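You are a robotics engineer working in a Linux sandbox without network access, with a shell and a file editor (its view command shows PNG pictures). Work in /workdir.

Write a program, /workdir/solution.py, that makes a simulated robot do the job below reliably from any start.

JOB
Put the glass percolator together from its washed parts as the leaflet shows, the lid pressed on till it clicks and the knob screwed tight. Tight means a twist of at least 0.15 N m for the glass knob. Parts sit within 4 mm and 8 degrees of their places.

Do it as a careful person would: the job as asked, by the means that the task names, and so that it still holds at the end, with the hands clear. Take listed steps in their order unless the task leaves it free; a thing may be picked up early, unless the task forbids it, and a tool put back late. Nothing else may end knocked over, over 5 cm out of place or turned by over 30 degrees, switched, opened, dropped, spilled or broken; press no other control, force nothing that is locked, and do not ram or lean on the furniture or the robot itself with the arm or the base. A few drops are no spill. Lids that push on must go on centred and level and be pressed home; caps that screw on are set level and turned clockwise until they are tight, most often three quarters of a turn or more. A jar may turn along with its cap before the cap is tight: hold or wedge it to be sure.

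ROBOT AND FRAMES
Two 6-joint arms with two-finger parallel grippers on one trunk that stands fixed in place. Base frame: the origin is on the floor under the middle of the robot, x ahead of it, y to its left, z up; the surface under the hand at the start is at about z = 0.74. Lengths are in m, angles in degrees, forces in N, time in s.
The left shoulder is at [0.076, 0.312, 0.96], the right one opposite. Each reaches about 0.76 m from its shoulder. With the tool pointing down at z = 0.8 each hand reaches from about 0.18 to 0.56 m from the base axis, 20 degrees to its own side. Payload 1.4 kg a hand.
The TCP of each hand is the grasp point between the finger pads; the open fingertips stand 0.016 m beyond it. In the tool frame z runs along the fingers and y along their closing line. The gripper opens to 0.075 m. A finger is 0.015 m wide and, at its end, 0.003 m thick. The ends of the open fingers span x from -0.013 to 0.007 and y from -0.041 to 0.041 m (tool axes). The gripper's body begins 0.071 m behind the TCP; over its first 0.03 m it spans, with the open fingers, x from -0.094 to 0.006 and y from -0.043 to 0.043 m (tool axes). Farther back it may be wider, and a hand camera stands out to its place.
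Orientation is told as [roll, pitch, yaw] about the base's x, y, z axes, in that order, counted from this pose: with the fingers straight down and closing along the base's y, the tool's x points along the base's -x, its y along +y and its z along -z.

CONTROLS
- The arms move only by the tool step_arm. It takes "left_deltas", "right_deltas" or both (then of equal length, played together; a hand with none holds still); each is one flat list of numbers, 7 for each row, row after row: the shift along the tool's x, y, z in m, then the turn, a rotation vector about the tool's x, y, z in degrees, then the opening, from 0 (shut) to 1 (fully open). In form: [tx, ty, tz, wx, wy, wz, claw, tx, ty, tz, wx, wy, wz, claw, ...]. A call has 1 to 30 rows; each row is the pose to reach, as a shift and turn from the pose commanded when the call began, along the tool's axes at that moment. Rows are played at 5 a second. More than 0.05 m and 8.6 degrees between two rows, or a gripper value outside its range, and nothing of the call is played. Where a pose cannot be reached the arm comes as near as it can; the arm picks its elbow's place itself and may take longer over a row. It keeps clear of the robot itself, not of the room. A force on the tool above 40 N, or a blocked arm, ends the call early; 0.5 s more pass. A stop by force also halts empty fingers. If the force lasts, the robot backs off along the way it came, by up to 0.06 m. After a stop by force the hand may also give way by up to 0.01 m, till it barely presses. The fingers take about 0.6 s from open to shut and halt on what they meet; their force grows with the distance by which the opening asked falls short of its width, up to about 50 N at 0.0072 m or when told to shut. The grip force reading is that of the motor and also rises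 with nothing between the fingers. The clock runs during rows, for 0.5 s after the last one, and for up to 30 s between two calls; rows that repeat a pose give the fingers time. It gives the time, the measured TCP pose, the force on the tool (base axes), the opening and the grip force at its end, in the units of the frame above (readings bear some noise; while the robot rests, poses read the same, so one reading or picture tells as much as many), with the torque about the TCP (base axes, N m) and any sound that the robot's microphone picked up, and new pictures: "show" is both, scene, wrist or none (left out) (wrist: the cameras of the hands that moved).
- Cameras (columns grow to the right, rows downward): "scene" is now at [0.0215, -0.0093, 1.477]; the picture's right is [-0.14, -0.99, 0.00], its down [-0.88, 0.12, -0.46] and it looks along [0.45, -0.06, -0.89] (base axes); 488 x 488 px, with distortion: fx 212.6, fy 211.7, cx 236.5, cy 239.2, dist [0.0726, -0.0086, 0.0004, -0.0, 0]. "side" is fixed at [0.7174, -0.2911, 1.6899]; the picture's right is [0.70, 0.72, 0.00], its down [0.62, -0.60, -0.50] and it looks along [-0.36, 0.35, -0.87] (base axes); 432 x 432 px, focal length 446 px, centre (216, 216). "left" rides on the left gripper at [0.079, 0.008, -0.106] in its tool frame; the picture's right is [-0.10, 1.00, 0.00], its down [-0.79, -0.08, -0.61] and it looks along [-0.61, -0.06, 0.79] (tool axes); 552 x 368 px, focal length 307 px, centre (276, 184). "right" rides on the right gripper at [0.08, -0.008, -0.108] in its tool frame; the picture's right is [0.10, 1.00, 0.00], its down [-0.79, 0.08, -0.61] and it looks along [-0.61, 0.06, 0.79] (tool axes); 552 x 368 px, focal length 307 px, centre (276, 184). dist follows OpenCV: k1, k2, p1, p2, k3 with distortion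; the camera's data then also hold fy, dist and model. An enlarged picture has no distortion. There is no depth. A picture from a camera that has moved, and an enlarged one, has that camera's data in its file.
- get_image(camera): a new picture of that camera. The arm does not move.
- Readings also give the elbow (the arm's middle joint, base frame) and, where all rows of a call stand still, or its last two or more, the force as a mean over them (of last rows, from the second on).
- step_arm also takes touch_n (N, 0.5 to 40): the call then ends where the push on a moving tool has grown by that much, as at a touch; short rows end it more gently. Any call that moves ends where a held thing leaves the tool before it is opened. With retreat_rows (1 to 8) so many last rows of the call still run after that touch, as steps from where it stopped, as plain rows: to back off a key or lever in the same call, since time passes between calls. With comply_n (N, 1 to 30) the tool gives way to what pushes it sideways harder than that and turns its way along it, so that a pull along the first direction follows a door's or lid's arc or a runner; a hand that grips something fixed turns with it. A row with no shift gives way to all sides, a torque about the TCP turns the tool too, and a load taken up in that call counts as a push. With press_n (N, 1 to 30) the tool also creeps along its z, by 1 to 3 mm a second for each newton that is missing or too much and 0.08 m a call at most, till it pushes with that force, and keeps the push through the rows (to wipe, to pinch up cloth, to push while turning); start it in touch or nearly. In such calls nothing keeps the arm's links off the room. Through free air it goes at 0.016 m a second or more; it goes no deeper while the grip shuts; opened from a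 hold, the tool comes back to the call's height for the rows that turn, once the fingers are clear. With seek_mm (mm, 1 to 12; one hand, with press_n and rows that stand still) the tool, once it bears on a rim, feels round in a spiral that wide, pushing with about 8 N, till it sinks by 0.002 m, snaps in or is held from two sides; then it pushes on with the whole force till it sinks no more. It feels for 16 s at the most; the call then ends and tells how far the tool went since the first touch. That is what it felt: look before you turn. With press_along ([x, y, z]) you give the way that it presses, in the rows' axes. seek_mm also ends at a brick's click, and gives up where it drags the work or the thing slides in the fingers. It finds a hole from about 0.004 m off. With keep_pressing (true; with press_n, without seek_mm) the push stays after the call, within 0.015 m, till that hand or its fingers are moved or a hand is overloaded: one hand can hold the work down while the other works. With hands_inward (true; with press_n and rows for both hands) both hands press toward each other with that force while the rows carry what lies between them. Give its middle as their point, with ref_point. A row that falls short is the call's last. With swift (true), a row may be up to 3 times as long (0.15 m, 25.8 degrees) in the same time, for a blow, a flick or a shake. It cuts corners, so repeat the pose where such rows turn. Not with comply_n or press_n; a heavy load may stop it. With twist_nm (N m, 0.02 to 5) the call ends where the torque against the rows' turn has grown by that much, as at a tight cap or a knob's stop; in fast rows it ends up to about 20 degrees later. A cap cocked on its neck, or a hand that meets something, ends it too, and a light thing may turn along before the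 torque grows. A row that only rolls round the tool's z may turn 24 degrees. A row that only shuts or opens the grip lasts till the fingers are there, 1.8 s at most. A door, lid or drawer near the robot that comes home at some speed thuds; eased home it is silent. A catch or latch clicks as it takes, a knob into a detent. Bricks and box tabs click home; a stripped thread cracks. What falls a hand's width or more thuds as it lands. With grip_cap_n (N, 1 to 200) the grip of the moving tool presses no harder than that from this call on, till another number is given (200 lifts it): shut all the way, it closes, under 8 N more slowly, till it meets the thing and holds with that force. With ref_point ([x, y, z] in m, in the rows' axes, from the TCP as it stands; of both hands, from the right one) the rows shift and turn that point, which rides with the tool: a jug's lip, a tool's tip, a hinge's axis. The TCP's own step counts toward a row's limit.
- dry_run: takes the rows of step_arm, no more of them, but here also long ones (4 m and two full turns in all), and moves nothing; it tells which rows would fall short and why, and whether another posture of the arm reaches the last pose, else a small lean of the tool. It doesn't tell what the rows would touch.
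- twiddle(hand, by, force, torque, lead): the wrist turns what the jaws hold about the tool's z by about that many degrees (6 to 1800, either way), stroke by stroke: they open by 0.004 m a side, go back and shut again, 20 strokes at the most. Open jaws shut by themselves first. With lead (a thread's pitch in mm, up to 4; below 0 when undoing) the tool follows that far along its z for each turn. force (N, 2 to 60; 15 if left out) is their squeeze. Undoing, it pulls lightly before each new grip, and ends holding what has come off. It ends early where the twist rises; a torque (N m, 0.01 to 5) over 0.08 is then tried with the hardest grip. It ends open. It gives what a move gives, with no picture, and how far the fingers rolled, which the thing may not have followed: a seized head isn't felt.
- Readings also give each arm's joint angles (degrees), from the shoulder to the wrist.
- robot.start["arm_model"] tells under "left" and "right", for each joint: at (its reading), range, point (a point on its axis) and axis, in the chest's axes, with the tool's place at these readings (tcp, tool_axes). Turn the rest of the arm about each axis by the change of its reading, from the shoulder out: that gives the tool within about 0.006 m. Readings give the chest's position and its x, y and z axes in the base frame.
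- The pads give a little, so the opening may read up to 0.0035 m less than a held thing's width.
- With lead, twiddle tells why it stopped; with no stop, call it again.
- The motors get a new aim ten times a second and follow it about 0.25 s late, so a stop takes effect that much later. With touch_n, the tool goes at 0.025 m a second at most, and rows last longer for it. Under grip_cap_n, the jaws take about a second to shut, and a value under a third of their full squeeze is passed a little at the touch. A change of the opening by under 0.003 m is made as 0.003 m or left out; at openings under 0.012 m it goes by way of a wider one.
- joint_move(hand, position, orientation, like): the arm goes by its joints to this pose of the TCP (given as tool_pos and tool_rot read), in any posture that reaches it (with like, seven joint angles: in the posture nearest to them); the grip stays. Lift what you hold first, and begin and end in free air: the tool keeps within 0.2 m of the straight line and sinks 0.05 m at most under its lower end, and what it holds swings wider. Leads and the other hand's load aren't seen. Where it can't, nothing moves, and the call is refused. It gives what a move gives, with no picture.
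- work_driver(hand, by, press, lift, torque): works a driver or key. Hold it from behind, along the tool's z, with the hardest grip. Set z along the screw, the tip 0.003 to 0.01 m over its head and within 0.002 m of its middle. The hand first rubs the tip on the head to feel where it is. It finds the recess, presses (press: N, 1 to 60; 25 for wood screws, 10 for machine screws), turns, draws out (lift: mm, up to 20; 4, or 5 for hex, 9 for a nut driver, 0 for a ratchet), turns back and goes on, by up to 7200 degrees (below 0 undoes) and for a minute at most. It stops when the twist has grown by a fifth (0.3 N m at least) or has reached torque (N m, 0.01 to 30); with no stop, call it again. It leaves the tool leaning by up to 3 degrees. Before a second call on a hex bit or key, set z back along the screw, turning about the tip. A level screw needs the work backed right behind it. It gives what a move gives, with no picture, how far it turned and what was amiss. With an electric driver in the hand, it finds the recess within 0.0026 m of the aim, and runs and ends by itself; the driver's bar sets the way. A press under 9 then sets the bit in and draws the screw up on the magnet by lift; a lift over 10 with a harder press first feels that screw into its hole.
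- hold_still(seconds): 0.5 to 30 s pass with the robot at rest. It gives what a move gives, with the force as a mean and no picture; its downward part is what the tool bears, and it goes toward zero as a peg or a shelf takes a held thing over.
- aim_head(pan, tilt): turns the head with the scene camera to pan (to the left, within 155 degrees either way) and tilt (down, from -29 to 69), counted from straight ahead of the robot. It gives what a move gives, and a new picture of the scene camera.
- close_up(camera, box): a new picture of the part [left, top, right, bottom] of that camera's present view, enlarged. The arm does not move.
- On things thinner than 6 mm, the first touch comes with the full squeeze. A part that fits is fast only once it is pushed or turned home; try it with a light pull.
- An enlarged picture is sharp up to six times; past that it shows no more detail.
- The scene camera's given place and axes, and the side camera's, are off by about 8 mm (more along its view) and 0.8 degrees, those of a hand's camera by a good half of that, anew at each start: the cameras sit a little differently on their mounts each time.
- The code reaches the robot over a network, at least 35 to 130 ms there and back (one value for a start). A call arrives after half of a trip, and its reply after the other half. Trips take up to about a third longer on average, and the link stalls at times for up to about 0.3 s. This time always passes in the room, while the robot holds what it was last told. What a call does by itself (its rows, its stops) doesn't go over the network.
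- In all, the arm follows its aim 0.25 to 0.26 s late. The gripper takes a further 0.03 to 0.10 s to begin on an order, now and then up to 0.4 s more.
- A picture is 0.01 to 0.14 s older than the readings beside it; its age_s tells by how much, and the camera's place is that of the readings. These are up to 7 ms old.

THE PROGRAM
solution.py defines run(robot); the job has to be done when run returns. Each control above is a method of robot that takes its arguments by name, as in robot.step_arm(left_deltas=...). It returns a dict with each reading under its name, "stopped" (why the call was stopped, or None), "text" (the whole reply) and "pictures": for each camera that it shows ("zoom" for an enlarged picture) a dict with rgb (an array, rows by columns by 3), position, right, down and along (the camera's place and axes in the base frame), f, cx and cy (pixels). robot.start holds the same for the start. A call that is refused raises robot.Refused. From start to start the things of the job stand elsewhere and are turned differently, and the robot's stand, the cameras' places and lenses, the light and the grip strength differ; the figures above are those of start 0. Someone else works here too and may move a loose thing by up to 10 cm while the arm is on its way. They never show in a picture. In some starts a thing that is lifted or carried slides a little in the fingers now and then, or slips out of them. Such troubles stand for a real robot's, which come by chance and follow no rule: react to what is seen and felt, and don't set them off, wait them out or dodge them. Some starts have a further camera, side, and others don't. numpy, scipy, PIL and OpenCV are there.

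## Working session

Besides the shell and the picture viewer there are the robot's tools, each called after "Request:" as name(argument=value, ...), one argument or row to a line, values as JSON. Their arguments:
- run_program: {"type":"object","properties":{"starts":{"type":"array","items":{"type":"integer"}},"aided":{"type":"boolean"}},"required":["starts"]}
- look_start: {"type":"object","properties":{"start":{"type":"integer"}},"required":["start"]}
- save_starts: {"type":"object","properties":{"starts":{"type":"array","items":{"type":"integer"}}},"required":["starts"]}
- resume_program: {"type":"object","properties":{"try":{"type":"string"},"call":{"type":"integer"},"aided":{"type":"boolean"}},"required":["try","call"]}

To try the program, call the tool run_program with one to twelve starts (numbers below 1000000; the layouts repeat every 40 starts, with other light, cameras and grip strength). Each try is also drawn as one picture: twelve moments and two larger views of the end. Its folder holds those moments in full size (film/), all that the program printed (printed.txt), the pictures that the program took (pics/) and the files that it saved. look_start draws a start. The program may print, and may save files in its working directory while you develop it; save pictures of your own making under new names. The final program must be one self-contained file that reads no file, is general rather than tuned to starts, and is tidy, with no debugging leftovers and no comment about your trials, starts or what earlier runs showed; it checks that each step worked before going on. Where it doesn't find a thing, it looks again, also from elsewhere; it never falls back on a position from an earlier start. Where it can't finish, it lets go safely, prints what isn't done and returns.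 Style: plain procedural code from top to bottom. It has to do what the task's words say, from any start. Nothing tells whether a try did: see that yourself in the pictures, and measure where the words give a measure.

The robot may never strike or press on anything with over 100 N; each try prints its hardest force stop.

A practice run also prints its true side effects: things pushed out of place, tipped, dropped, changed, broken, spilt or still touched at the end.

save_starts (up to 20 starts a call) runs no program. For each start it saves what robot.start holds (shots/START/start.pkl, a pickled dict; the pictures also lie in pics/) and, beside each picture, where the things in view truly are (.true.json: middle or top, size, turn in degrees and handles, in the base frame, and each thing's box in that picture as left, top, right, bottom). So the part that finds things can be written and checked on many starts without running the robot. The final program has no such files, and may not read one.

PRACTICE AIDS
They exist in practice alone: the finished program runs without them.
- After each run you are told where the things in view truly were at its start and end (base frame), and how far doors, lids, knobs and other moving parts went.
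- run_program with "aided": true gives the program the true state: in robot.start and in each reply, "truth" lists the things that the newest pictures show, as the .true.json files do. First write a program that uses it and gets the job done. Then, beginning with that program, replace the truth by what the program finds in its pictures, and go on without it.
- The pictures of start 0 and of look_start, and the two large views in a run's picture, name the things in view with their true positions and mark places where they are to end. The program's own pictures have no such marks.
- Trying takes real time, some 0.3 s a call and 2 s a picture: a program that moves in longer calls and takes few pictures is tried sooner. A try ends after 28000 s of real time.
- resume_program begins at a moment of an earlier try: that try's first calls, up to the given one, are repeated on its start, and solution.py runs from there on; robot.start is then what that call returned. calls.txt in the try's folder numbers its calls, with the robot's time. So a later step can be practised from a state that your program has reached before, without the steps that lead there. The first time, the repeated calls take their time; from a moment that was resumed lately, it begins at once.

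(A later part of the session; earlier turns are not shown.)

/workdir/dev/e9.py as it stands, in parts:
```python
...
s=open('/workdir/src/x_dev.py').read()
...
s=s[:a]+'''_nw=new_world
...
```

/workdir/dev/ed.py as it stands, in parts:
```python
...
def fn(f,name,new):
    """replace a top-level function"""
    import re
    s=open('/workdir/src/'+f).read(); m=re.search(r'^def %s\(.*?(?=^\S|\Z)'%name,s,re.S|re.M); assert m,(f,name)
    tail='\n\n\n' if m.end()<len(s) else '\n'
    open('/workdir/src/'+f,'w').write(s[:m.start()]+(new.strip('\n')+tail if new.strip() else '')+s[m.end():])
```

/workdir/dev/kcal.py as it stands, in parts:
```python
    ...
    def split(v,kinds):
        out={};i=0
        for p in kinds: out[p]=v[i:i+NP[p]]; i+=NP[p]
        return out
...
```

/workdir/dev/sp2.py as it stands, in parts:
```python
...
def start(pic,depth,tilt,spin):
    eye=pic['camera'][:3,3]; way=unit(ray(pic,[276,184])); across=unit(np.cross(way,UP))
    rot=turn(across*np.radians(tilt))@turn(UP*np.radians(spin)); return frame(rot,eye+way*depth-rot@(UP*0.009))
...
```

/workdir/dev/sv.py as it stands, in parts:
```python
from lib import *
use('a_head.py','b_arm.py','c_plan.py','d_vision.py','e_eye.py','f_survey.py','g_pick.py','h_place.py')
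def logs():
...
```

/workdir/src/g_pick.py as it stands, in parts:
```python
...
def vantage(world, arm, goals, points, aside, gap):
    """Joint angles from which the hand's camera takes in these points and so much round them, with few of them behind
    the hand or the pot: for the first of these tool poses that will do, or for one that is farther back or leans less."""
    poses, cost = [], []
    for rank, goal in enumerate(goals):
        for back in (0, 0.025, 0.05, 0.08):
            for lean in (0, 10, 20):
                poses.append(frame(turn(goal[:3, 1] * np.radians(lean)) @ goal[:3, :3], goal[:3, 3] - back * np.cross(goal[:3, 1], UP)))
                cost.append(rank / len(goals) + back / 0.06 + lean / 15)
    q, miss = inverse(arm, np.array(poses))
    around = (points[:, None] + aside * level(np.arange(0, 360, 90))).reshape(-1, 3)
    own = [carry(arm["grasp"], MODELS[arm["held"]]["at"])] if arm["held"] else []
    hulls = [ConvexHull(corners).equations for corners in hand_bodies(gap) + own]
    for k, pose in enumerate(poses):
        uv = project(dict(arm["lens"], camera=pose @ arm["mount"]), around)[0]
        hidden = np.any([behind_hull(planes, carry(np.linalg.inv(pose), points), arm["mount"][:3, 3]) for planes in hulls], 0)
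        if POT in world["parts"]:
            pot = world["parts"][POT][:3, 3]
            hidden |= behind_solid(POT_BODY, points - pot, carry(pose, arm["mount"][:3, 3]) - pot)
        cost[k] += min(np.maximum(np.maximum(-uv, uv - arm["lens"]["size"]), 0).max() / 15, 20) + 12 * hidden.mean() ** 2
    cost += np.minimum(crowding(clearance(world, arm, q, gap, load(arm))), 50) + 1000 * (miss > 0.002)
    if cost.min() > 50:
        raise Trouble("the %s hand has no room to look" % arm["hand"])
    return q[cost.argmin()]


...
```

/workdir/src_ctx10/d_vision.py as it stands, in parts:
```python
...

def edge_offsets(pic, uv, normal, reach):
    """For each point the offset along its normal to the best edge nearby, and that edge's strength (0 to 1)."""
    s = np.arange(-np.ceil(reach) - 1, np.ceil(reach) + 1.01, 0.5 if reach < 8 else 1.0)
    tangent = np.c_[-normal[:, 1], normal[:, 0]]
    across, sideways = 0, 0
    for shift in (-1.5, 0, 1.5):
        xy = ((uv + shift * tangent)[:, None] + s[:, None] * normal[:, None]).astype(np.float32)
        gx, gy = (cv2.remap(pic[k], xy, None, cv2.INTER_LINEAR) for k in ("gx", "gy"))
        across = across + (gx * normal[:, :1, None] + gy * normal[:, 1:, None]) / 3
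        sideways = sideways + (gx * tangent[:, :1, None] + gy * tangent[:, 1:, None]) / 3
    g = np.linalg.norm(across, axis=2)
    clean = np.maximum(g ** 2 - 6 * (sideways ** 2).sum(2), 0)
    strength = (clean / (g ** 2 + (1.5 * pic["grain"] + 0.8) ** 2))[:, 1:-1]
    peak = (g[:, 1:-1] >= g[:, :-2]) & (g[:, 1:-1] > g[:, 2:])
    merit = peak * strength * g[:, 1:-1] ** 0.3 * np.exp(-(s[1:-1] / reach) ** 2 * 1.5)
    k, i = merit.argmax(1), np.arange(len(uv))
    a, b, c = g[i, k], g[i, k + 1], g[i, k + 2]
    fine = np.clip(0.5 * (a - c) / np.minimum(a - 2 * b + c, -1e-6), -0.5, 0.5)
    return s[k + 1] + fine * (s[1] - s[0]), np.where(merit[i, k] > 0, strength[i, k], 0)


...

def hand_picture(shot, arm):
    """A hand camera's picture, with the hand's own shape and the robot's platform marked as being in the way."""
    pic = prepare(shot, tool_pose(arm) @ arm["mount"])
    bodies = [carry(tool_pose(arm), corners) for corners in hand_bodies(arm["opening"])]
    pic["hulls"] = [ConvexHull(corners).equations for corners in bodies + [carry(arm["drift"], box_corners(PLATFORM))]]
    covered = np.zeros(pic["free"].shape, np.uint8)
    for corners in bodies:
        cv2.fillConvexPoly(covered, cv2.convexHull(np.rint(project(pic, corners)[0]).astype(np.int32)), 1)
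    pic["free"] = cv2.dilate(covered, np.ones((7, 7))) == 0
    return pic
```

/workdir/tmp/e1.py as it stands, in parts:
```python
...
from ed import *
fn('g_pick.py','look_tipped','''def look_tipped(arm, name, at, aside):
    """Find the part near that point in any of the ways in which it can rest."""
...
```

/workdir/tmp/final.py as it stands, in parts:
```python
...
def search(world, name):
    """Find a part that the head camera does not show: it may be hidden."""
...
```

```bash
cd /workdir; cat src/f_survey.py src/j_route.py; cat dev/final.py
```

```text
# ---------------------------------------------------------------- finding the parts with the head camera

VIEW_LOW, VIEW_HIGH, VIEW_SCALE = np.array([0.10, -0.76]), np.array([0.92, 0.76]), 1300


def head_tile(robot, shot, corners):
    """An enlarged picture from the head camera that takes in these points."""
    x = project({"camera": camera_of(shot), "f": 1, "centre": 0}, corners)[0]
    k1, k2, _, _, k3 = shot.get("dist", np.zeros(5))
    r2 = (x ** 2).sum(1, keepdims=True)
    uv = x * shot["f"] * (1 + k1 * r2 + k2 * r2 ** 2 + k3 * r2 ** 3) + [shot["cx"], shot["cy"]]
    size = np.array(shot["rgb"].shape[1::-1])
    half = size * np.clip((np.ptp(uv, axis=0) / size).max() + 0.01, 0.17, 0.99) / 2
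    middle = np.clip((uv.min(0) + uv.max(0)) / 2, half, size - half)
    return prepare(robot.close_up(camera="scene", box=np.r_[middle - half, middle + half].tolist())["pictures"]["zoom"])


def head_tiles(robot):
    """Enlarged pictures of the whole table."""
    shot = robot.aim_head(pan=0, tilt=60)["pictures"]["scene"]
    xs, ys = (VIEW_LOW[0], 0.46, VIEW_HIGH[0]), np.linspace(VIEW_LOW[1], VIEW_HIGH[1], 5)
    return [head_tile(robot, shot, np.array([[x, y, TABLE] for x in xs[i:i + 2] for y in ys[j:j + 2]]))
            for i in range(2) for j in range(4)]


def from_above(tiles, table=None):
    """Join pictures that were taken from one place into one that looks straight down on the table.
    The table's extent is found in it unless that is given."""
    eye = tiles[0]["camera"][:3, 3]
    size = tuple(np.rint((VIEW_HIGH - VIEW_LOW) * VIEW_SCALE).astype(int)[::-1].tolist())
    cy, cx = (VIEW_HIGH - eye[:2]) * VIEW_SCALE + 0.5
    rays = np.c_[[0, -1 / VIEW_SCALE, 0], [-1 / VIEW_SCALE, 0, 0], np.r_[VIEW_HIGH, TABLE] - eye]
    rgb, best = np.zeros(size[::-1] + (3,), np.uint8), np.zeros(size[::-1], np.float32)
    for tile in tiles:
        warp = np.c_[tile["f"] * np.eye(3, 2), np.r_[tile["centre"], 1]] @ tile["camera"][:3, :3].T @ rays
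        depth = cv2.distanceTransform(np.pad(tile["free"][1:-1, 1:-1], 1).astype(np.uint8), cv2.DIST_C, 3)
        inside = cv2.warpPerspective(depth, warp, size, flags=cv2.WARP_INVERSE_MAP)
        rgb[inside > best] = cv2.warpPerspective(tile["rgb"], warp, size, flags=cv2.WARP_INVERSE_MAP | cv2.INTER_CUBIC)[inside > best]
        best = np.maximum(best, inside)
    pic = prepare({"rgb": rgb, "position": eye, "right": [0, -1, 0], "down": [-1, 0, 0], "along": -UP,
                   "f": VIEW_SCALE * (eye[2] - TABLE), "cx": cx, "cy": cy})
    pic["free"] = cv2.erode((best > 0).astype(np.uint8), disc(0.003)) > 0
    pic["grain"] = float(np.median(np.hypot(pic["gx"][::3, ::3], pic["gy"][::3, ::3])[pic["free"][::3, ::3]].sum(1))) * 0.7
    see_table(pic)
    if table is not None:
        pic["table"] = table & pic["free"]
    return pic


def disc(radius):
    return cv2.getStructuringElement(cv2.MORPH_ELLIPSE, (2 * int(radius * VIEW_SCALE) + 1,) * 2)


def blobs(mask, least):
    """The connected patches of a mask that are larger than so many square metres, the largest first."""
    _, labels, stats, _ = cv2.connectedComponentsWithStats(mask.astype(np.uint8))
    return [labels == k for k in 1 + np.argsort(-stats[1:, 4]) if stats[k, 4] > least * VIEW_SCALE ** 2]


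def pixels(mask):
    return np.argwhere(mask)[:, ::-1].astype(np.int32)


def value_at(image, pic, points):
    uv = np.clip(np.rint(project(pic, points)[0]).astype(int), 0, np.array(image.shape[1::-1]) - 1)
    return image[uv[..., 1], uv[..., 0]]


def see_table(pic):
    """Mark in the picture what has the table's colour, how much warmer in colour the rest is, how full of edges it is,
    and the table's extent."""
    pic["busy"] = np.minimum(np.hypot(pic["gx"][..., 0], pic["gy"][..., 0]) / (0.04 * pic["lab"][..., 0] + 3 * pic["grain"]), 1)
    lab = cv2.GaussianBlur(pic["lab"], (0, 0), 1.0)
    hue = lab[..., 1:] / (lab[..., :1] + 8)
    middle = np.array([[x, y, TABLE] for x in np.linspace(0.2, 0.6, 20) for y in np.linspace(-0.45, 0.45, 20)])
    samples = value_at(hue, pic, middle)[value_at(pic["free"], pic, middle)]
    alike = (np.linalg.norm(samples[:, None] - samples, axis=2) < 0.04) * np.linalg.norm(samples, axis=1)
    own = np.median(samples[alike[alike.sum(1).argmax()] > 0], axis=0)
    pic["warm"] = hue[..., 0] - own[0]
    pic["bare"] = pic["free"] & (np.linalg.norm(hue - own, axis=2) < max(0.45 * np.linalg.norm(own), 0.04))
    bare = cv2.morphologyEx(pic["bare"].astype(np.uint8), cv2.MORPH_OPEN, disc(0.006))
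    patches = blobs(bare, 0.004)
    hull = cv2.convexHull(pixels(patches[0])[::7]) if patches else np.zeros((3, 2), np.int32)
    pic["table"] = cv2.fillConvexPoly(np.zeros_like(bare), hull, 1) > 0


def standing_things(pic):
    """Boxes for the leaflet and other large things at the back, from the line where each meets the table."""
    other = cv2.morphologyEx((pic["table"] & ~pic["bare"]).astype(np.uint8), cv2.MORPH_CLOSE, disc(0.004))
    boxes, eye = [], pic["camera"][:3, 3] * [1, 1, 0]
    border = cv2.erode(pic["table"].astype(np.uint8), disc(0.005), borderValue=0) == 0
    for blob in blobs(cv2.morphologyEx(other, cv2.MORPH_OPEN, disc(0.036)), 0.004):
        points = onto_plane(pic, pixels(blob)[::5], TABLE)
        island = blob.sum() < 0.011 * VIEW_SCALE ** 2 and not (blob & border).any()
        if island or np.hypot(*points[:, :2].T).max() < 0.78:
            continue
        bearing, distance = np.rint(2 * heading(points - eye)), np.hypot(*(points - eye)[:, :2].T)
        foot = np.array([points[bearing == b][distance[bearing == b].argmin()] for b in np.unique(bearing)])
        backs = level(heading(foot.mean(0)) + np.arange(-50, 50.1, 0.5))
        depth = backs @ foot.T
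        votes = (np.abs(depth[..., None] - depth[:, None]) < 0.003).sum(2)
        k, i = np.unravel_index(votes.argmax(), votes.shape)
        along = np.cross(UP, backs[k])
        span = foot[np.abs(depth[k] - depth[k, i]) < 0.04] @ along
        lean = turn(along * np.radians(18 if np.ptp(span) > 0.25 else 0))
        pose = frame(lean @ np.c_[backs[k], along, UP], backs[k] * depth[k, i] + UP * TABLE)
        boxes.append((pose, np.array([0, span.min() - 0.015, -0.02]), np.array([0.15, span.max() + 0.015, 0.29])))
        pic["table"] &= cv2.dilate(blob.astype(np.uint8), disc(0.008)) == 0
    return boxes


def find_board(pic):
    """The wooden board's pose, or None. A part of it may be hidden under the robot."""
    wood = cv2.morphologyEx(((pic["warm"] > 0.27) & pic["table"]).astype(np.uint8), cv2.MORPH_OPEN, disc(0.003))
    votes = (wood - 1.0 * pic["bare"])[::3, ::3].astype(np.float32)
    across = np.arange(-42, 43) * 3 / VIEW_SCALE
    offsets = np.dstack(np.broadcast_arrays(-across[:, None], -across, 0))
    best = 0.0015 * (VIEW_SCALE / 3) ** 2, None
    for yaw in np.arange(0, 180, 3.0):
        shape = (np.abs(offsets @ level(yaw)) < 0.087) & (np.abs(offsets @ level(yaw + 90)) < 0.033)
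        _, score, _, uv = cv2.minMaxLoc(cv2.filter2D(votes, -1, shape.astype(np.float32), borderType=cv2.BORDER_CONSTANT))
        if score > best[0]:
            best = score, frame(turn(UP * np.radians(yaw)), onto_plane(pic, np.array(uv) * 3, TABLE + 0.011) - UP * 0.011)
    return best[1]


def rests_on(world, name, at):
    """The height of what a part at this point stands on: the table, the board, or the board's blocks for the ring."""
    if world["board"] is None or name == POT:
        return TABLE
    x, y, _ = np.abs(carry(np.linalg.inv(world["board"]), at))
    if name == RING and np.hypot(x - BLOCKS, y) < 0.014:
        return TABLE + 0.020
    return TABLE + 0.012 * (x < 0.085 and y < 0.032)


def candidates(world, pic, name):
    """Places in the picture where the upright part's edges fit, each with its score. A closed pot is found by its lid."""
    closed = name == POT and LID in world["stack"]
    m, lift, found = MODELS[LID if closed else name], UP * (PLACE[LID][2] if closed else 0.015 * (name == RING)), []
    step = 0.07 if SIZE[name][1] > 0.1 else 0.13
    for x in np.arange(VIEW_LOW[0] + step / 2, VIEW_HIGH[0] - 0.06, step):
        for y in np.arange(VIEW_LOW[1] + step / 2, VIEW_HIGH[1], step):
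            middle = np.array([x, y, TABLE])
            if value_at(pic["table"], pic, middle + step / 2 * level(np.arange(0, 360, 45))).any():
                scale = project(pic, middle + lift + UP * m["at"][:, 2].mean())[1] / pic["f"]
                for score, shift in slide(m, upright(middle + lift), pic, int(step / 2 / scale) + 3, 1.3):
                    found.append((score, middle + pic["camera"][:3, :2] @ shift * scale))
    out = []
    for _, at in sorted(found, key=lambda x: -x[0]):
        on_table = value_at(pic["table"], pic, np.array([at, at - level(0) * (SIZE[name][0] + 0.015)])).any()
        if len(out) < 8 and on_table and all(np.linalg.norm(at - other) > 0.004 for _, other in out):
            pose, score, _ = fit(m, upright(at + lift), [pic], (0.01, 0.01, 0.008, 0.7, 0.7, 0.01), reaches=(4, 3, 2, 2))
            middle = m["at"][:, 2].mean() * UP
            uv, height = project(pic, carry(pose, middle))[0], middle[2] + lift[2] * closed
            ground = rests_on(world, name, onto_plane(pic, uv, TABLE + 0.01 + height))
            out.append((score, onto_plane(pic, uv, ground + height) - UP * height))
    return out


HANDLE = np.array([[52, 111], [62, 112], [72, 108], [79, 98], [82, 85], [82, 70], [81, 55]]) / 1000
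SPOUT = np.array([[-48, 105], [-56, 118], [-64, 132]]) / 1000


def with_handle(pic, at):
    """The pot's pose, with x toward its black handle."""
    yaws = np.arange(0, 360, 3.0)
    points = at + level(yaws)[:, None] * HANDLE[:, :1] + UP * HANDLE[:, 1:]
    light = value_at(cv2.blur(pic["lab"][..., 0], (7, 7)), pic, points).mean(1)
    return frame(turn(UP * np.radians(yaws[light.argmin()])), at)


def covered(pic, name, pose):
    """How much the part covers each pixel of the picture: fully, or a little where it is the pot's glass."""
    mask = np.zeros(pic["free"].shape, np.float32)
    edge = np.rint(outline(MODELS[name], pose, pic)[1]).astype(np.int32)
    height = MODELS[name]["at"][:, 2]
    if name == POT:
        base = project(pic, pose[:3, 3] + 0.046 * level(np.arange(0, 360, 20)))[0].astype(np.int32)
        cv2.fillConvexPoly(mask, cv2.convexHull(np.vstack([edge, base])), 0.25)
        lines = [project(pic, carry(pose, np.insert(path, 1, 0, axis=1)))[0].astype(np.int32) for path in (HANDLE, SPOUT)]
        cv2.polylines(mask, lines, False, 1, 40)
        cv2.polylines(mask, [cv2.convexHull(edge[height > 0.13])], True, 1, 10)
        return mask
    for piece in (edge[height < 0.02], edge[height > 0.015]) if name == STEM else (edge,):
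        cv2.fillConvexPoly(mask, cv2.convexHull(piece), 1)
    return cv2.dilate(mask, disc(0.0016))


def spring_pixels(pic, taken):
    """The spring is too fine to be found by its edges from afar: it is a small spot that is steel grey and full of edges."""
    left = (taken < 1) & pic["table"]
    steel = ~pic["bare"] & (pic["warm"] > 0) & (pic["warm"] < 0.32)
    small, large = disc(0.0055), disc(0.0165)
    kernel = np.pad(small / small.sum(), (len(large) - len(small)) // 2) - 0.6 * large / large.sum()
    cues = [np.maximum(cv2.filter2D((left * cue).astype(np.float32), -1, kernel), 0) for cue in (steel, pic["busy"])]
    score = np.sqrt(cues[0] * cues[1]) * (1 - taken) * cv2.erode(pic["table"].astype(np.uint8), disc(0.008))
    v, u = np.nonzero((score >= cv2.dilate(score, disc(0.012))) & (score > 0.4))
    return np.c_[u, v][np.argsort(-score[v, u])]


def ring_pixels(pic, taken):
    """The ring is the only red thing on the table."""
    red = (pic["lab"][..., 2] > 0.2 * pic["lab"][..., 0] + 2) & ~pic["bare"] & pic["table"] & (taken == 0)
    patches = [pixels(blob) for blob in blobs(cv2.morphologyEx(red.astype(np.uint8), cv2.MORPH_CLOSE, disc(0.005)), 0.0001)]
    return [(uv.min(0) + uv.max(0)) / 2 for uv in patches if np.ptp(uv, axis=0).max() < 0.055 * VIEW_SCALE]


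def island_pixels(world, pic, taken, name):
    """Patches on the table that nothing known accounts for and that are about as large as the part."""
    wood = np.zeros(taken.shape, np.uint8)
    if world["board"] is not None:
        corners = carry(world["board"], box_corners(BOARD) * [1.05, 1.15, 1])
        cv2.fillConvexPoly(wood, cv2.convexHull(project(pic, corners)[0].astype(np.int32)), 1)
    odd = ((pic["busy"] > 0.9) | ~pic["bare"] & (wood == 0)) & (cv2.dilate(taken, disc(0.003)) == 0)
    odd = cv2.morphologyEx(cv2.morphologyEx(odd.astype(np.uint8), cv2.MORPH_CLOSE, disc(0.002)), cv2.MORPH_OPEN, disc(0.004))
    area, found = np.pi * SIZE[name][0] ** 2, []
    for blob in blobs(odd, 0.3 * area):
        if pic["table"][blob].mean() > 0.95 and blob.sum() < 4 * area * VIEW_SCALE ** 2:
            depth = cv2.distanceTransform(blob.astype(np.uint8), cv2.DIST_L2, 3)
            found.append((abs(np.log(blob.sum() / area / VIEW_SCALE ** 2)), pixels(depth > 0.7 * depth.max()).mean(0)))
    return [uv for _, uv in sorted(found, key=lambda x: x[0])]


def odd_spots(world, pic, taken, name):
    """Places where the part may be, although its edges have not been made out there; the likeliest first."""
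    uv = {SPRING: spring_pixels, RING: ring_pixels}[name](pic, taken) if name in (SPRING, RING) else island_pixels(world, pic, taken, name)
    spots = onto_plane(pic, np.reshape(uv, (-1, 2)), TABLE + (0.012 if name == RING else min(SIZE[name][1] / 2, 0.018)))
    return [np.r_[at[:2], rests_on(world, name, at)] for at in spots if misses(world, name, at) == 0 and at[0] < 0.76]


def misses(world, name, at):
    """How often a hand has looked for the part there in vain."""
    return sum(part == name and np.hypot(*(at - spot)[:2]) < 0.02 for part, spot in world["not at"])


SEEN = {POT: 0.35, STEM: 0.36, COLLAR: 0.52, BASKET: 0.5, FILTER: 0.55, PLATE: 0.5, LID: 0.37, RING: 0.5, KNOB: 0.3}


def find_parts(world, pic, names):
    """Give each of these parts the best place in the picture that no surer part has taken.
    Also gives how much of each pixel is accounted for by them."""
    places = [(score / SEEN[name], name, upright(at)) for name in names if name != SPRING
              for score, at in candidates(world, pic, name) if misses(world, name, at) < 2]
    found, taken = {}, np.zeros(pic["free"].shape, np.float32)
    for sureness, name, pose in sorted(places, key=lambda x: -x[0] - 10 * (x[1] == POT and x[0] > 1.3)):
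        if sureness < 1 or name in found:
            continue
        pose = with_handle(pic, pose[:3, 3]) if name == POT else pose
        own = covered(pic, name, pose)
        apart = all(np.hypot(*(pose - place)[:2, 3]) > max(SIZE[name][0], SIZE[other][0]) for other, place in found.items())
        if apart and taken[own > 0].mean() < 0.7:
            found[name], taken = pose, np.maximum(taken, own)
            for part, place in world["stack"].items() if name == POT else ():
                taken = np.maximum(taken, covered(pic, part, pose @ place))
    return found, taken


def loose_parts(world):
    """The pot, and the parts that are neither in it nor in a hand."""
    held = [arm["held"] for arm in world["arms"].values()]
    return [name for name in SIZE if name not in world["stack"] and name not in held]


def map_table(world, pic):
    """Note where everything is. A part whose edges are not made out is thought to be at the likeliest odd spot."""
    world["boxes"] = standing_things(pic)
    world["board"] = find_board(pic)
    world["parts"], taken = find_parts(world, pic, loose_parts(world))
    world["table"], world["rough"] = pic["table"], set()
    for name in sorted(set(loose_parts(world)) - set(world["parts"]), key=list(SIZE).index):
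        for at in odd_spots(world, pic, taken, name)[:1]:
            world["parts"][name] = upright(at)
            world["rough"].add(name)
            taken = np.maximum(taken, covered(pic, name, upright(at)))
    grid = np.array([[x, y, TABLE] for x in np.arange(0.25, 0.6, 0.03) for y in np.arange(-0.48, 0.5, 0.03)])
    world["spots"] = grid[value_at(cv2.erode(pic["table"].astype(np.uint8), disc(0.05)), pic, grid) > 0]


def survey(world):
    """Fold the arms away and find everything on the table."""
    for arm in world["arms"].values():
        park(world, arm)
    map_table(world, from_above(head_tiles(world["robot"])))


# ---------------------------------------------------------------- which hand takes a part where

PLACE_PITCHES = np.array([-10.0, -16, -22, -28, -34, -40])
PITCHES = np.r_[-46, PLACE_PITCHES[::-1], 0, 10, 20, 28, 36]


def slant_cost(pitch):
    return np.abs(pitch + 22) / 14 + np.maximum(-34 - pitch, 0) / 8


def retry_cost(world, arm, yaws, pitches):
    """The cost of coming at a part in a way that has failed before."""
    return sum(1.5 * np.exp(-((yaws - yaw) / 20) ** 2 - ((pitches - pitch) / 20) ** 2)
               for hand, yaw, pitch in world["failed"] if hand == arm["hand"])


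def grip_costs(world, arm, name, at, pitches, yaws=None, stands=True):
    """For a part at each of these points: the hand's yaw at each pitch (the best, unless it is given), and its cost."""
    yaws = heading(at - arm["base"])[:, None] + YAWS if yaws is None else yaws[:, None]
    goals = grip_pose(name, at[:, None, None], yaws[:, None], pitches[:, None])
    cost = postures(world, arm, goals, stand_off(name, at)[:, None, None], wide_gap(name, stands), (name,))[1]
    if name == RING and world["board"] is not None:
        x, y, _ = np.moveaxis(np.abs(carry(np.linalg.inv(world["board"]), carry(goals, PAD[None])[..., 0, :])), -1, 0)
        cost += 6 * np.maximum(1 - (np.hypot(x - BLOCKS, np.maximum(y - 0.028, 0)) / RING_WALL) ** 2, 0) ** 2
    cost += retry_cost(world, arm, yaws[:, None], pitches[:, None])
    return np.take_along_axis(yaws, cost.argmin(2), 1), cost.min(2)


def room_on_table(world, name, spots):
    """How far each of these points on the table is from everything but the part itself."""
    stand = posts(world, (name,))
    room = (np.linalg.norm(spots[:, None, :2] - stand[:, :2], axis=2) - stand[:, 2]).min(1)
    if world["board"] is not None:
        room = np.minimum(room, box_distance(carry(np.linalg.inv(world["board"]), spots), *BOARD))
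    for pose, low, high in world["boxes"]:
        room = np.minimum(room, box_distance(carry(np.linalg.inv(pose), spots), low, high) - 0.03)
    return room


def place_costs(world, name):
    costs = {hand: np.array([best_place(world, arm, name, pitch)[1] for pitch in PLACE_PITCHES]) + slant_cost(PLACE_PITCHES)
             for hand, arm in world["arms"].items()}
    if min(cost.min() for cost in costs.values()) == np.inf:
        raise Trouble("no hand reaches the pot")
    return costs


def rate_spots(world, name, near):
    """The free places on the table, and for each the cost of taking the part there and on from there into the pot."""
    spots = world["spots"][room_on_table(world, name, world["spots"]) > SIZE[name][0] + 0.03]
    places = place_costs(world, name)
    onward = np.full(len(spots), np.inf)
    for hand, arm in world["arms"].items():
        best = np.argsort(places[hand] + 0.01 * slant_cost(PLACE_PITCHES))[:2] if places[hand].min() < np.inf else [2]
        cost = grip_costs(world, arm, name, spots, PLACE_PITCHES[best])[1]
        onward = np.minimum(onward, (cost + np.minimum(places[hand][best], 12)).min(1))
    if onward.min(initial=np.inf) == np.inf:
        raise Trouble("there is no room to set the %s down" % name)
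    return spots[onward < np.inf], (onward + 1.5 * np.linalg.norm(spots - near, axis=1))[onward < np.inf]


def best_spot(world, arm, name, pitch, spots, onward):
    """The cost of setting the part down at the best of these places, and that place with the hand's yaw and pitch there."""
    yaws, cost = (x[:, 0] for x in grip_costs(world, arm, name, spots, np.array([pitch])))
    k = (cost + onward).argmin()
    return cost[k] + onward[k], (spots[k], yaws[k], pitch)


def moves_standing(world, name):
    """The ways to take a standing part: into the pot or, where that is awkward, first to a better place."""
    at, places = world["parts"][name][:3, 3], place_costs(world, name)
    takes = [(arm, *(x[0] for x in grip_costs(world, arm, name, at[None], PITCHES))) for arm in world["arms"].values()]
    moves = [(cost[PITCHES == pitch][0] + onward, arm, yaws[PITCHES == pitch][0], pitch, None)
             for arm, yaws, cost in takes for pitch, onward in zip(PLACE_PITCHES, places[arm["hand"]])]
    if min(move[0] for move in moves) > 2.5:
        spots, onward = rate_spots(world, name, at)
        for arm, yaws, cost in takes:
            cost = cost + slant_cost(PITCHES) + 1
            for k in np.argsort(cost)[:min(2, np.isfinite(cost).sum())]:
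                value, goal = best_spot(world, arm, name, PITCHES[k], spots, onward)
                moves.append((cost[k] + value, arm, yaws[k], PITCHES[k], goal))
    return moves


def tipped_grips(world, name, poses):
    """The ways to grip a tipped part at each of these poses. Gives for each way the arm, its yaws and their costs at each
    pitch, the pitches at which the part is then to be set down, and the cost of its being still askew there."""
    at, tops = np.array([foot(name, pose) for pose in poses]), heading(poses[:, :3, 2])
    tilt = angle_between(poses[0, :3, 2], UP)
    flat = tilt > 170
    for arm in world["arms"].values():
        for way in (1,) if flat else (1, -1):
            yaws, cost = grip_costs(world, arm, name, at, PITCHES, None if flat else tops + 90 - 90 * way, False)
            for sign in (1, -1) if flat or name in (SPRING, COLLAR) else (way,):
                wanted = PITCHES - sign * (tilt - 90 * flat)
                pitches = np.clip(wanted, PITCHES[0], PITCHES[-1])
                askew = np.abs(wanted - pitches) / TIPPED[name][3]
                yield arm, yaws, cost, pitches, np.where(askew < 1, 4 * askew, np.inf)


def moves_tipped(world, name):
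    """The ways to take a part that has tipped over: to turn it up, or first to lay it so that this can be done."""
    pose, moves = world["parts"][name], []
    spots, onward = rate_spots(world, name, foot(name, pose))
    takes = list(tipped_grips(world, name, pose[None]))
    for arm, (yaws,), (cost,), pitches, askew in takes:
        for k in np.argsort(cost + askew)[:min(2, np.isfinite(cost + askew).sum())]:
            value, goal = best_spot(world, arm, name, pitches[k], spots, onward)
            moves.append((cost[k] + askew[k] + value, arm, yaws[k], PITCHES[k], goal))
    if min((move[0] for move in moves), default=np.inf) < 12:
        return moves
    spots, turns = np.repeat(spots[::len(spots) // 20 + 1], 12, 0), np.arange(0, 360, 30)
    turns = np.resize(turns, len(spots))
    laid = np.array([resting(name, spot, heading(pose[:3, 2]) + by, angle_between(pose[:3, 2], UP)) for spot, by in zip(spots, turns)])
    onward = 8 + np.min([(cost + askew).min(1) for _, _, cost, _, askew in tipped_grips(world, name, laid)], 0)
    at = np.array([foot(name, each) for each in laid])
    for arm, (yaws,), (cost,), _, _ in takes:
        for k in np.argsort(cost + slant_cost(PITCHES))[:min(1, np.isfinite(cost).sum())]:
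            value = onward + grip_costs(world, arm, name, at, PITCHES[[k]], yaws[k] + turns, False)[1][:, 0]
            j = value.argmin()
            moves.append((cost[k] + value[j], arm, yaws[k], PITCHES[k], (spots[j], yaws[k] + turns[j], PITCHES[k])))
    return moves


def summit(name, pose):
    """The point on top of the part, above its heart."""
    return np.r_[carry(pose, heart(name))[:2], pose[2, 3] - lowest(name, -pose[:3, :3])]


def drag_plan(world, name):
    """The best way to slide the part toward the middle of the table: the arm, the tool's turn, the point of the
    shut fingertips that bears on the part, and the shift."""
    top, plans = summit(name, world["parts"][name]), []
    shifts = np.vstack([length * level(np.arange(0, 360, 15)) for length in (0.04, 0.06, 0.085)])
    room = room_on_table(world, name, (top * [1, 1, 0] + UP * TABLE + np.linspace(0, shifts, 8)).reshape(-1, 3)).reshape(8, -1)
    gain = np.hypot(*(top - [0.4, 0, 0])[:2]) - np.hypot(*(top + shifts - [0.4, 0, 0]).T[:2])
    worth = 80 * gain - crowding(room[2:].min(0) - min(SIZE[name][0], room[0, 0]))
    shifts, worth = shifts[np.argsort(-worth)[:6]], np.sort(worth)[::-1][:6]
    corners = np.vstack(both_fingers(FINGER_BODIES[0][4:], 0)) / 1000
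    for arm in world["arms"].values():
        bearing = heading(top - arm["base"])
        for lean in (-35, -20, 0, 30, 40, 46, 52, 58):
            rots = turn(level(bearing - 90) * np.radians(lean)) @ attitude(bearing + YAWS, 0)
            weights = np.exp(-rots[:, 2] @ corners.T / 0.001)
            tips = weights @ corners / weights.sum(1, keepdims=True)
            goals = frame(rots, top - (rots @ tips[..., None])[..., 0])
            cost = postures(world, arm, shifted(goals, np.vstack([0 * UP, shifts])[:, None]), 0.04 * UP, 0.0, (name,))[1]
            rails = carry(goals, np.array(RAILS) / 1000)[..., 2].min(1) - TABLE
            cost = cost[0] + cost[1:] + crowding(rails) - worth[:, None] + retry_cost(world, arm, bearing + YAWS, -lean)
            k, j = np.unravel_index(cost.argmin(), cost.shape)
            plans.append((cost[k, j], arm, rots[j], tips[j], shifts[k], (arm["hand"], bearing + YAWS[j], -lean)))
    best = min(plans, key=lambda x: x[0])
    if best[0] == np.inf or worth[0] < 0:
        if name in world["rough"]:
            world["not at"].append((name, world["parts"][name][:3, 3]))
        raise Trouble("no hand can take the %s where it is" % name)
    world["failed"].append(best[5])
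    note("route", name, drag=best[0], left=best[1]["hand"] == "left", how=np.array(best[5][1:]), shift=best[4])
    return best[1:5]


def drag(world, name):
    """Slide a part that no hand can take to where one can, with the shut fingertips pressed lightly on its top."""
    arm, rot, tip, shift = drag_plan(world, name)
    pose = world["parts"][name]
    park(world, arm["other"])
    above = frame(rot, summit(name, pose) + 0.04 * UP - rot @ tip)
    travel(world, arm, vantage(world, arm, [above], carry(pose, MODELS[name]["at"][::9]), unsure(arm, pose[:3, 3]) / 2, 0.002), 0.002)
    pose = sight(world, arm, name)
    for height in (0.02, 0.008):
        reach(arm, frame(rot, summit(name, pose) + height * UP - rot @ tip), pace=0.5)
        pose = sight_again(arm, name, pose)
    settle(arm, tip, summit(name, pose) + 0.005 * UP, 0.002, 0.004)
    reach(arm, frame(rot, summit(name, pose) - 0.003 * UP - rot @ tip), pace=0.3, free=False)
    press(arm, tip, 4)
    note("touch", name)
    start = tool_pose(arm)
    shove(arm, shifted(start, np.linspace(0 * UP, shift, 16)[1:]), tip, 5)
    note("dragged", name)
    press(arm, tip, 0)
    world["parts"][name] = shifted(pose, (carry(tool_pose(arm), tip) - carry(start, tip)) * [1, 1, 0])
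    world["rough"].add(name)
    rise(arm, 0.04, pace=0.5)


def route(world, name):
    """The next move for a part on the table: the arm, its yaw and pitch to take it with, and where it goes.
    That is None for the pot; else it is a point on the table, with the hand's yaw and pitch there.
    Gives None where no hand can take the part."""
    tipped = name in TIPPED and not standing(world["parts"][name])
    best = min(moves_tipped(world, name) if tipped else moves_standing(world, name), key=lambda x: x[0], default=[np.inf])
    if best[0] == np.inf:
        return None
    note("route", name, cost=best[0], left=best[1]["hand"] == "left", yaw=best[2], pitch=best[3], goal=np.r_[best[4][0], best[4][1:]] if best[4] else 0)
    return best[1:]
import glob,re,ast,sys
src=''.join(open(f).read().strip('\n')+'\n\n\n' for f in sorted(glob.glob('/workdir/src/[a-w]_*.py')))
src=''.join(l for l in src.splitlines(True) if not re.match(r'\s*note\(',l)).rstrip('\n')+'\n'
tree=ast.parse(src)
out=sys.argv[1] if len(sys.argv)>1 else '/workdir/solution.py'
open(out,'w').write(src)
loads=[n.id for n in ast.walk(tree) if isinstance(n,ast.Name) and isinstance(n.ctx,ast.Load)]
top=set()
for n in tree.body:
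    if isinstance(n,(ast.FunctionDef,ast.ClassDef)): top.add(n.name)
    elif isinstance(n,ast.Assign): top|={x.id for t in n.targets for x in ast.walk(t) if isinstance(x,ast.Name)}
    elif isinstance(n,(ast.Import,ast.ImportFrom)): top|={(a.asname or a.name) for a in n.names}
print('unused top',[t for t in top if t not in loads])
import builtins
for f in tree.body:
    if isinstance(f,ast.FunctionDef):
        st={n.id for n in ast.walk(f) if isinstance(n,ast.Name) and isinstance(n.ctx,ast.Store)}|{a.arg for a in ast.walk(f) if isinstance(a,ast.arg)}|{h.name for h in ast.walk(f) if isinstance(h,ast.ExceptHandler) and h.name}
        ld={n.id for n in ast.walk(f) if isinstance(n,ast.Name) and isinstance(n.ctx,ast.Load)}
        if st-ld-{'_'}: print(f.name,'unused',st-ld-{'_'})
        if ld-st-top-set(dir(builtins)): print(f.name,'UNDEFINED',ld-st-top-set(dir(builtins)))
        if st&top: print(f.name,'shadows',st&top)
L=src.splitlines(); print(len(L),'lines; over 130:',sum(len(l)>130 for l in L),'over 120:',sum(len(l)>120 for l in L))
```

```bash
cd /workdir; cat > tmp/ren.py <<'E'
import re,sys
sys.path.insert(0,'dev')
def ren(f,fn,a,b):
    p='/workdir/src/'+f; s=open(p).read(); m=re.search(r'^def %s\(.*?(?=^\S|\Z)'%fn,s,re.S|re.M)
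    body=m.group(0); parts=re.split(r'(""".*?""")',body,flags=re.S)
    new=''.join(x if x.startswith('"""') else re.sub(r'(?<![\w"])%s(?![\w"])'%a,b,x) for x in parts)
    assert new!=body
    open(p,'w').write(s[:m.start()]+new+s[m.end():])
ren('c_plan.py','posts','reach','x')
ren('c_plan.py','raised','reach','limit')
ren('d_vision.py','edge_offsets','reach','span')
ren('d_vision.py','fit','reach','span')
ren('d_vision.py','fit','reaches','spans')
ren('d_vision.py','behind_solid','rise','climb')
ren('d_vision.py','polish','sight','line')
ren('g_pick.py','on_table','sight','line')
ren('d_vision.py','hand_picture','covered','hand')
ren('f_survey.py','standing_things','foot','front')
ren('f_survey.py','candidates','on_table','inside')
ren('f_survey.py','find_parts','place','there')
E
python3 tmp/ren.py; sed -i 's/reaches=(4, 3, 2, 2)/spans=(4, 3, 2, 2)/' src/*.py; grep -n "reaches" src/*.py; python3 dev/final.py tmp/f0.py; awk 'length>120 && !/^ *note\(/ {print FILENAME":"FNR": "$0}' src/[a-w]_*.py | sed 's/^src.//'
```

```text
src/c_plan.py:103:def raised(arm, q, heights, reaches):
src/c_plan.py:108:             for z in heights for limit in reaches]
src/c_plan.py:117:    heights, reaches = (0.82, 0.87, 0.92, 0.97, 1.02, 1.06), (0.8, 0.42, 0.3)
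src/c_plan.py:118:    ups, downs = raised(arm, start, heights, reaches), raised(arm, goal, heights, reaches)
src/g_pick.py:31:    """How far the part reaches down from its origin when it is turned like this."""
src/j_route.py:46:        raise Trouble("no hand reaches the pot")
unused top ['run']
2277 lines; over 130: 17 over 120: 62
a_head.py:78:     return Rotation.from_euler("xyz", angles.reshape(-1, 3), degrees=True).as_matrix().reshape(angles.shape + (3,)) @ DOWN
b_arm.py:101:         poses += [frame(turn(-spin * k / count) @ pose[:3, :3], pose[:3, 3] - shift * k / count) for k in range(count)][::-1]
b_arm.py:144:     length = np.r_[0, np.cumsum(np.max([shift / 0.022, spin / 4.0, np.abs(np.diff(fine, axis=0)).max(1) / 5], 0) + 1e-9)]
c_plan.py:9:                       + [[-44, 0, -120, 35], [-44, 0, -160, 35], [10, 0, -110, 12], [45, 0, -110, 12], [83, 0, -116, 22]]) / 1000
c_plan.py:23:     return np.concatenate([carry(pose, own[:, :3]), np.stack(links, -2)], -2), np.r_[own[:, 3], np.full(len(links), 0.04)]
c_plan.py:49:             out += [[x, y, radius, z + radius * np.hypot(*pose[:2, 2])] for x, y, z in ends[0 if pose[2, 2] < 0.9 else 4:]]
c_plan.py:82:     rest = np.r_[np.zeros(2 * len(FINGER_BALLS)), np.ones(len(HAND_BALLS)), np.zeros(0 if held is None else len(held)), np.ones(7)]
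c_plan.py:107:     goals = [frame(pose[:3, :3], np.r_[arm["base"][:2] + out[:2] * min(1, limit / np.hypot(*out[:2])), max(z, pose[2, 3])])
d_vision.py:94:     STEM: model([0, 0.3, 27.5, 0.3, 27.5, 3.6, 7, 13, 3.6, 13, 3.6, 55.6, 7.2, 55.6, 7.2, 57, 3.6, 57, 3.6, 140.2, 2, 141.9, 0, 141.9],
d_vision.py:98:     COLLAR: model([4.8, 0.3, 9.3, 0.3, 9.3, 8.6, 5.6, 8.6, 4.8, 0.3], circle(8.86, 8.11, FAR, 1.02), circle(8.86, 1.02, NEAR, 1.02),
d_vision.py:104:                   circle(26.4, 1.57, FAR), circle(26.4, 1.39, NEAR), circle(9.65, 18.6, FAR, 0.71), flanks(10.36, 3, 19),
d_vision.py:114:     KNOB: model([0, 0.3, 18.6, 0.3, 18.6, 17.4, 16.8, 22.7, 10, 27.6, 0, 27.6], circle(19.02, 17.62), circle(17.07, 22.98),
d_vision.py:256:     np.add.at(stamp, (uv[:, 1] - low[1], uv[:, 0] - low[0]), np.c_[normal[:, 0] ** 2 - normal[:, 1] ** 2, 2 * normal.prod(1)])
d_vision.py:300:     return [np.array(corners) / 1000 for corners in [RAILS] + [f for body in FINGER_BODIES for f in both_fingers(body, gap)]]
e_eye.py:68:     arm["lens"] = {"f": shot["f"], "centre": np.array([shot["cx"], shot["cy"]]), "size": np.array(shot["rgb"].shape[1::-1], float)}
f_survey.py:40:         rgb[inside > best] = cv2.warpPerspective(tile["rgb"], warp, size, flags=cv2.WARP_INVERSE_MAP | cv2.INTER_CUBIC)[inside > best]
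f_survey.py:45:     pic["grain"] = float(np.median(np.hypot(pic["gx"][::3, ::3], pic["gy"][::3, ::3])[pic["free"][::3, ::3]].sum(1))) * 0.7
f_survey.py:74:     pic["busy"] = np.minimum(np.hypot(pic["gx"][..., 0], pic["gy"][..., 0]) / (0.04 * pic["lab"][..., 0] + 3 * pic["grain"]), 1)
f_survey.py:123:         _, score, _, uv = cv2.minMaxLoc(cv2.filter2D(votes, -1, shape.astype(np.float32), borderType=cv2.BORDER_CONSTANT))
f_survey.py:125:             best = score, frame(turn(UP * np.radians(yaw)), onto_plane(pic, np.array(uv) * 3, TABLE + 0.011) - UP * 0.011)
f_survey.py:140:     """Places in the picture where the upright part's edges fit, each with its score. A closed pot is found by its lid."""
f_survey.py:183:         lines = [project(pic, carry(pose, np.insert(path, 1, 0, axis=1)))[0].astype(np.int32) for path in (HANDLE, SPOUT)]
f_survey.py:193:     """The spring is too fine to be found by its edges from afar: it is a small spot that is steel grey and full of edges."""
f_survey.py:207:     patches = [pixels(blob) for blob in blobs(cv2.morphologyEx(red.astype(np.uint8), cv2.MORPH_CLOSE, disc(0.005)), 0.0001)]
f_survey.py:218:     odd = cv2.morphologyEx(cv2.morphologyEx(odd.astype(np.uint8), cv2.MORPH_CLOSE, disc(0.002)), cv2.MORPH_OPEN, disc(0.004))
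f_survey.py:229:     uv = {SPRING: spring_pixels, RING: ring_pixels}[name](pic, taken) if name in (SPRING, RING) else island_pixels(world, pic, taken, name)
f_survey.py:253:         apart = all(np.hypot(*(pose - there)[:2, 3]) > max(SIZE[name][0], SIZE[other][0]) for other, there in found.items())
g_pick.py:9: GOOD = {POT: 0.42, STEM: 0.3, SPRING: 0.25, COLLAR: 0.45, BASKET: 0.45, FILTER: 0.55, PLATE: 0.45, LID: 0.45, RING: 0.55, KNOB: 0.35}
g_pick.py:66:     return GRIP[name][0] + (0.014 if name in (BASKET, RING) else 0.02) if stands else min(TIPPED[name][2] + 0.02, FULL_GAP)
g_pick.py:75:     """Joint angles for these tool poses, and a cost for each: it has to be reached, also so far away, with room round it."""
g_pick.py:84:         room = np.minimum(clearance(world, arm, q[ok], gap, None, skip), clearance(world, arm, high[ok], gap, None, skip))
g_pick.py:92:     the hand or the pot: for the first of these tool poses that will do, or for one that is farther back or leans less."""
g_pick.py:97:                 poses.append(frame(turn(goal[:3, 1] * np.radians(lean)) @ goal[:3, :3], goal[:3, 3] - back * np.cross(goal[:3, 1], UP)))
g_pick.py:105:         hidden = np.any([behind_hull(planes, carry(np.linalg.inv(pose), points), arm["mount"][:3, 3]) for planes in hulls], 0)
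g_pick.py:109:         cost[k] += min(np.maximum(np.maximum(-uv, uv - arm["lens"]["size"]), 0).max() / 15, 20) + 12 * hidden.mean() ** 2
g_pick.py:138:     """Find the part near that pose in a new picture. Gives its pose, the share of it that was found, and the covariance."""
g_pick.py:169:     line = frame(turn(share * turn_of(goal[:3, :3] @ now[:3, :3].T)) @ now[:3, :3], now[:3, 3] + share * (goal[:3, 3] - now[:3, 3]))
h_place.py:10: # These have room at first, and have to be lined up only at this height: with the pot's floor, the basket's tube, the pot's rim.
h_place.py:23:     corners = both_fingers(np.array([FINGER_BODIES[0][4:], FINGER_WAIST, FINGER_BODIES[1][4:5] + FINGER_BODIES[1][6:]]), GRIP[name][0] + 0.008)[0]
h_place.py:41:     return [(MODELS[POT]["profile"], pot)] + [(MODELS[name]["profile"], pot @ pose) for name, pose in world["stack"].items()
h_place.py:46:     return [(MODELS[arm["held"]]["profile"], tool_pose(arm) @ arm["grasp"])] if arm["held"] not in (None, SPRING) else []
h_place.py:53:     solids = held_solid(arm) + [(MODELS[part]["profile"], known @ pose) for part, pose in world["stack"].items() if part in (RING, KNOB)]
h_place.py:81:     """Measure how a part stands in the pot: in its seat, or up to so much above it. Gives the share of it that was found."""
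h_place.py:91:     pose, score, _ = max((fit(m, guess, [pic], slack, pot @ upright(UP * PLACE[name][2]) if above == 0 else guess) for guess in guesses),
h_place.py:106:     score = see_stacked(world, arm, name, (0.0015, 0.0015, 0.004, 3, 3, 20 if name == SPRING else 0.01), STEM_TOP - seat + 0.004)
h_place.py:108:     if score > GOOD[name] + 0.1 * (name == SPRING) and world["stack"][name][2, 3] > max(seat + 0.004, release_height(name, pitch) - 0.003):
h_place.py:169:     """Lower the held part to that height by the shoulder alone, pressing with a few newtons at most. Did it get there?"""
h_place.py:220:     """Turn the hand above the lid so that its fingers close along that way, as nearly as they can. Gives the tool's turn."""
h_place.py:327:         loose = NECK_TOP + (tool_pose(arm) @ arm["grasp"])[2, 3] - carry(tool_pose(arm), FINGER_OUTLINE / 1000)[:, 2].min()
i_knob.py:25:     glide(arm, inverse(arm, grip_pose(KNOB, world["parts"][POT][:3, 3] + UP * (height + 0.003), yaws, pitch), joints(arm), 1.0)[0], pace=0.8)
i_knob.py:71:         if len(stiff) > 3 and np.mean(stiff[-3:]) > TIGHT + 0.05 or len(stiff) > 9 and np.mean(np.sort(stiff)[-4:]) > TIGHT:
i_knob.py:85:         reach(arm, grip_pose(KNOB, world["parts"][POT][:3, 3] + UP * (PLACE[KNOB][1] + height), (first + last) / 2, pitch), pace=0.5)
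j_route.py:43:     costs = {hand: np.array([best_place(world, arm, name, pitch)[1] for pitch in PLACE_PITCHES]) + slant_cost(PLACE_PITCHES)
j_route.py:65:     """The cost of setting the part down at the best of these places, and that place with the hand's yaw and pitch there."""
j_route.py:88:     """The ways to grip a tipped part at each of these poses. Gives for each way the arm, its yaws and their costs at each
j_route.py:116:     laid = np.array([resting(name, spot, heading(pose[:3, 2]) + by, angle_between(pose[:3, 2], UP)) for spot, by in zip(spots, turns)])
j_route.py:137:     room = room_on_table(world, name, (top * [1, 1, 0] + UP * TABLE + np.linspace(0, shifts, 8)).reshape(-1, 3)).reshape(8, -1)
j_route.py:149:             cost = postures(world, arm, shifted(goals, np.vstack([0 * UP, shifts])[:, None]), 0.04 * UP, 0.0, (name,))[1]
j_route.py:170:     travel(world, arm, vantage(world, arm, [above], carry(pose, MODELS[name]["at"][::9]), unsure(arm, pose[:3, 3]) / 2, 0.002), 0.002)
j_route.py:193:     best = min(moves_tipped(world, name) if tipped else moves_standing(world, name), key=lambda x: x[0], default=[np.inf])
k_main.py:59:         yield from_above([snap(arm, points, 0.03) for points in (corners[:4], corners[2:], corners + [0.13, 0, 0])], table)
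k_main.py:67:     come_to_pot(world, arm, [frame(attitude(*viewpoint(world, arm, name)), world["parts"][POT][:3, 3] + UP * 0.21)], 0.05)
```

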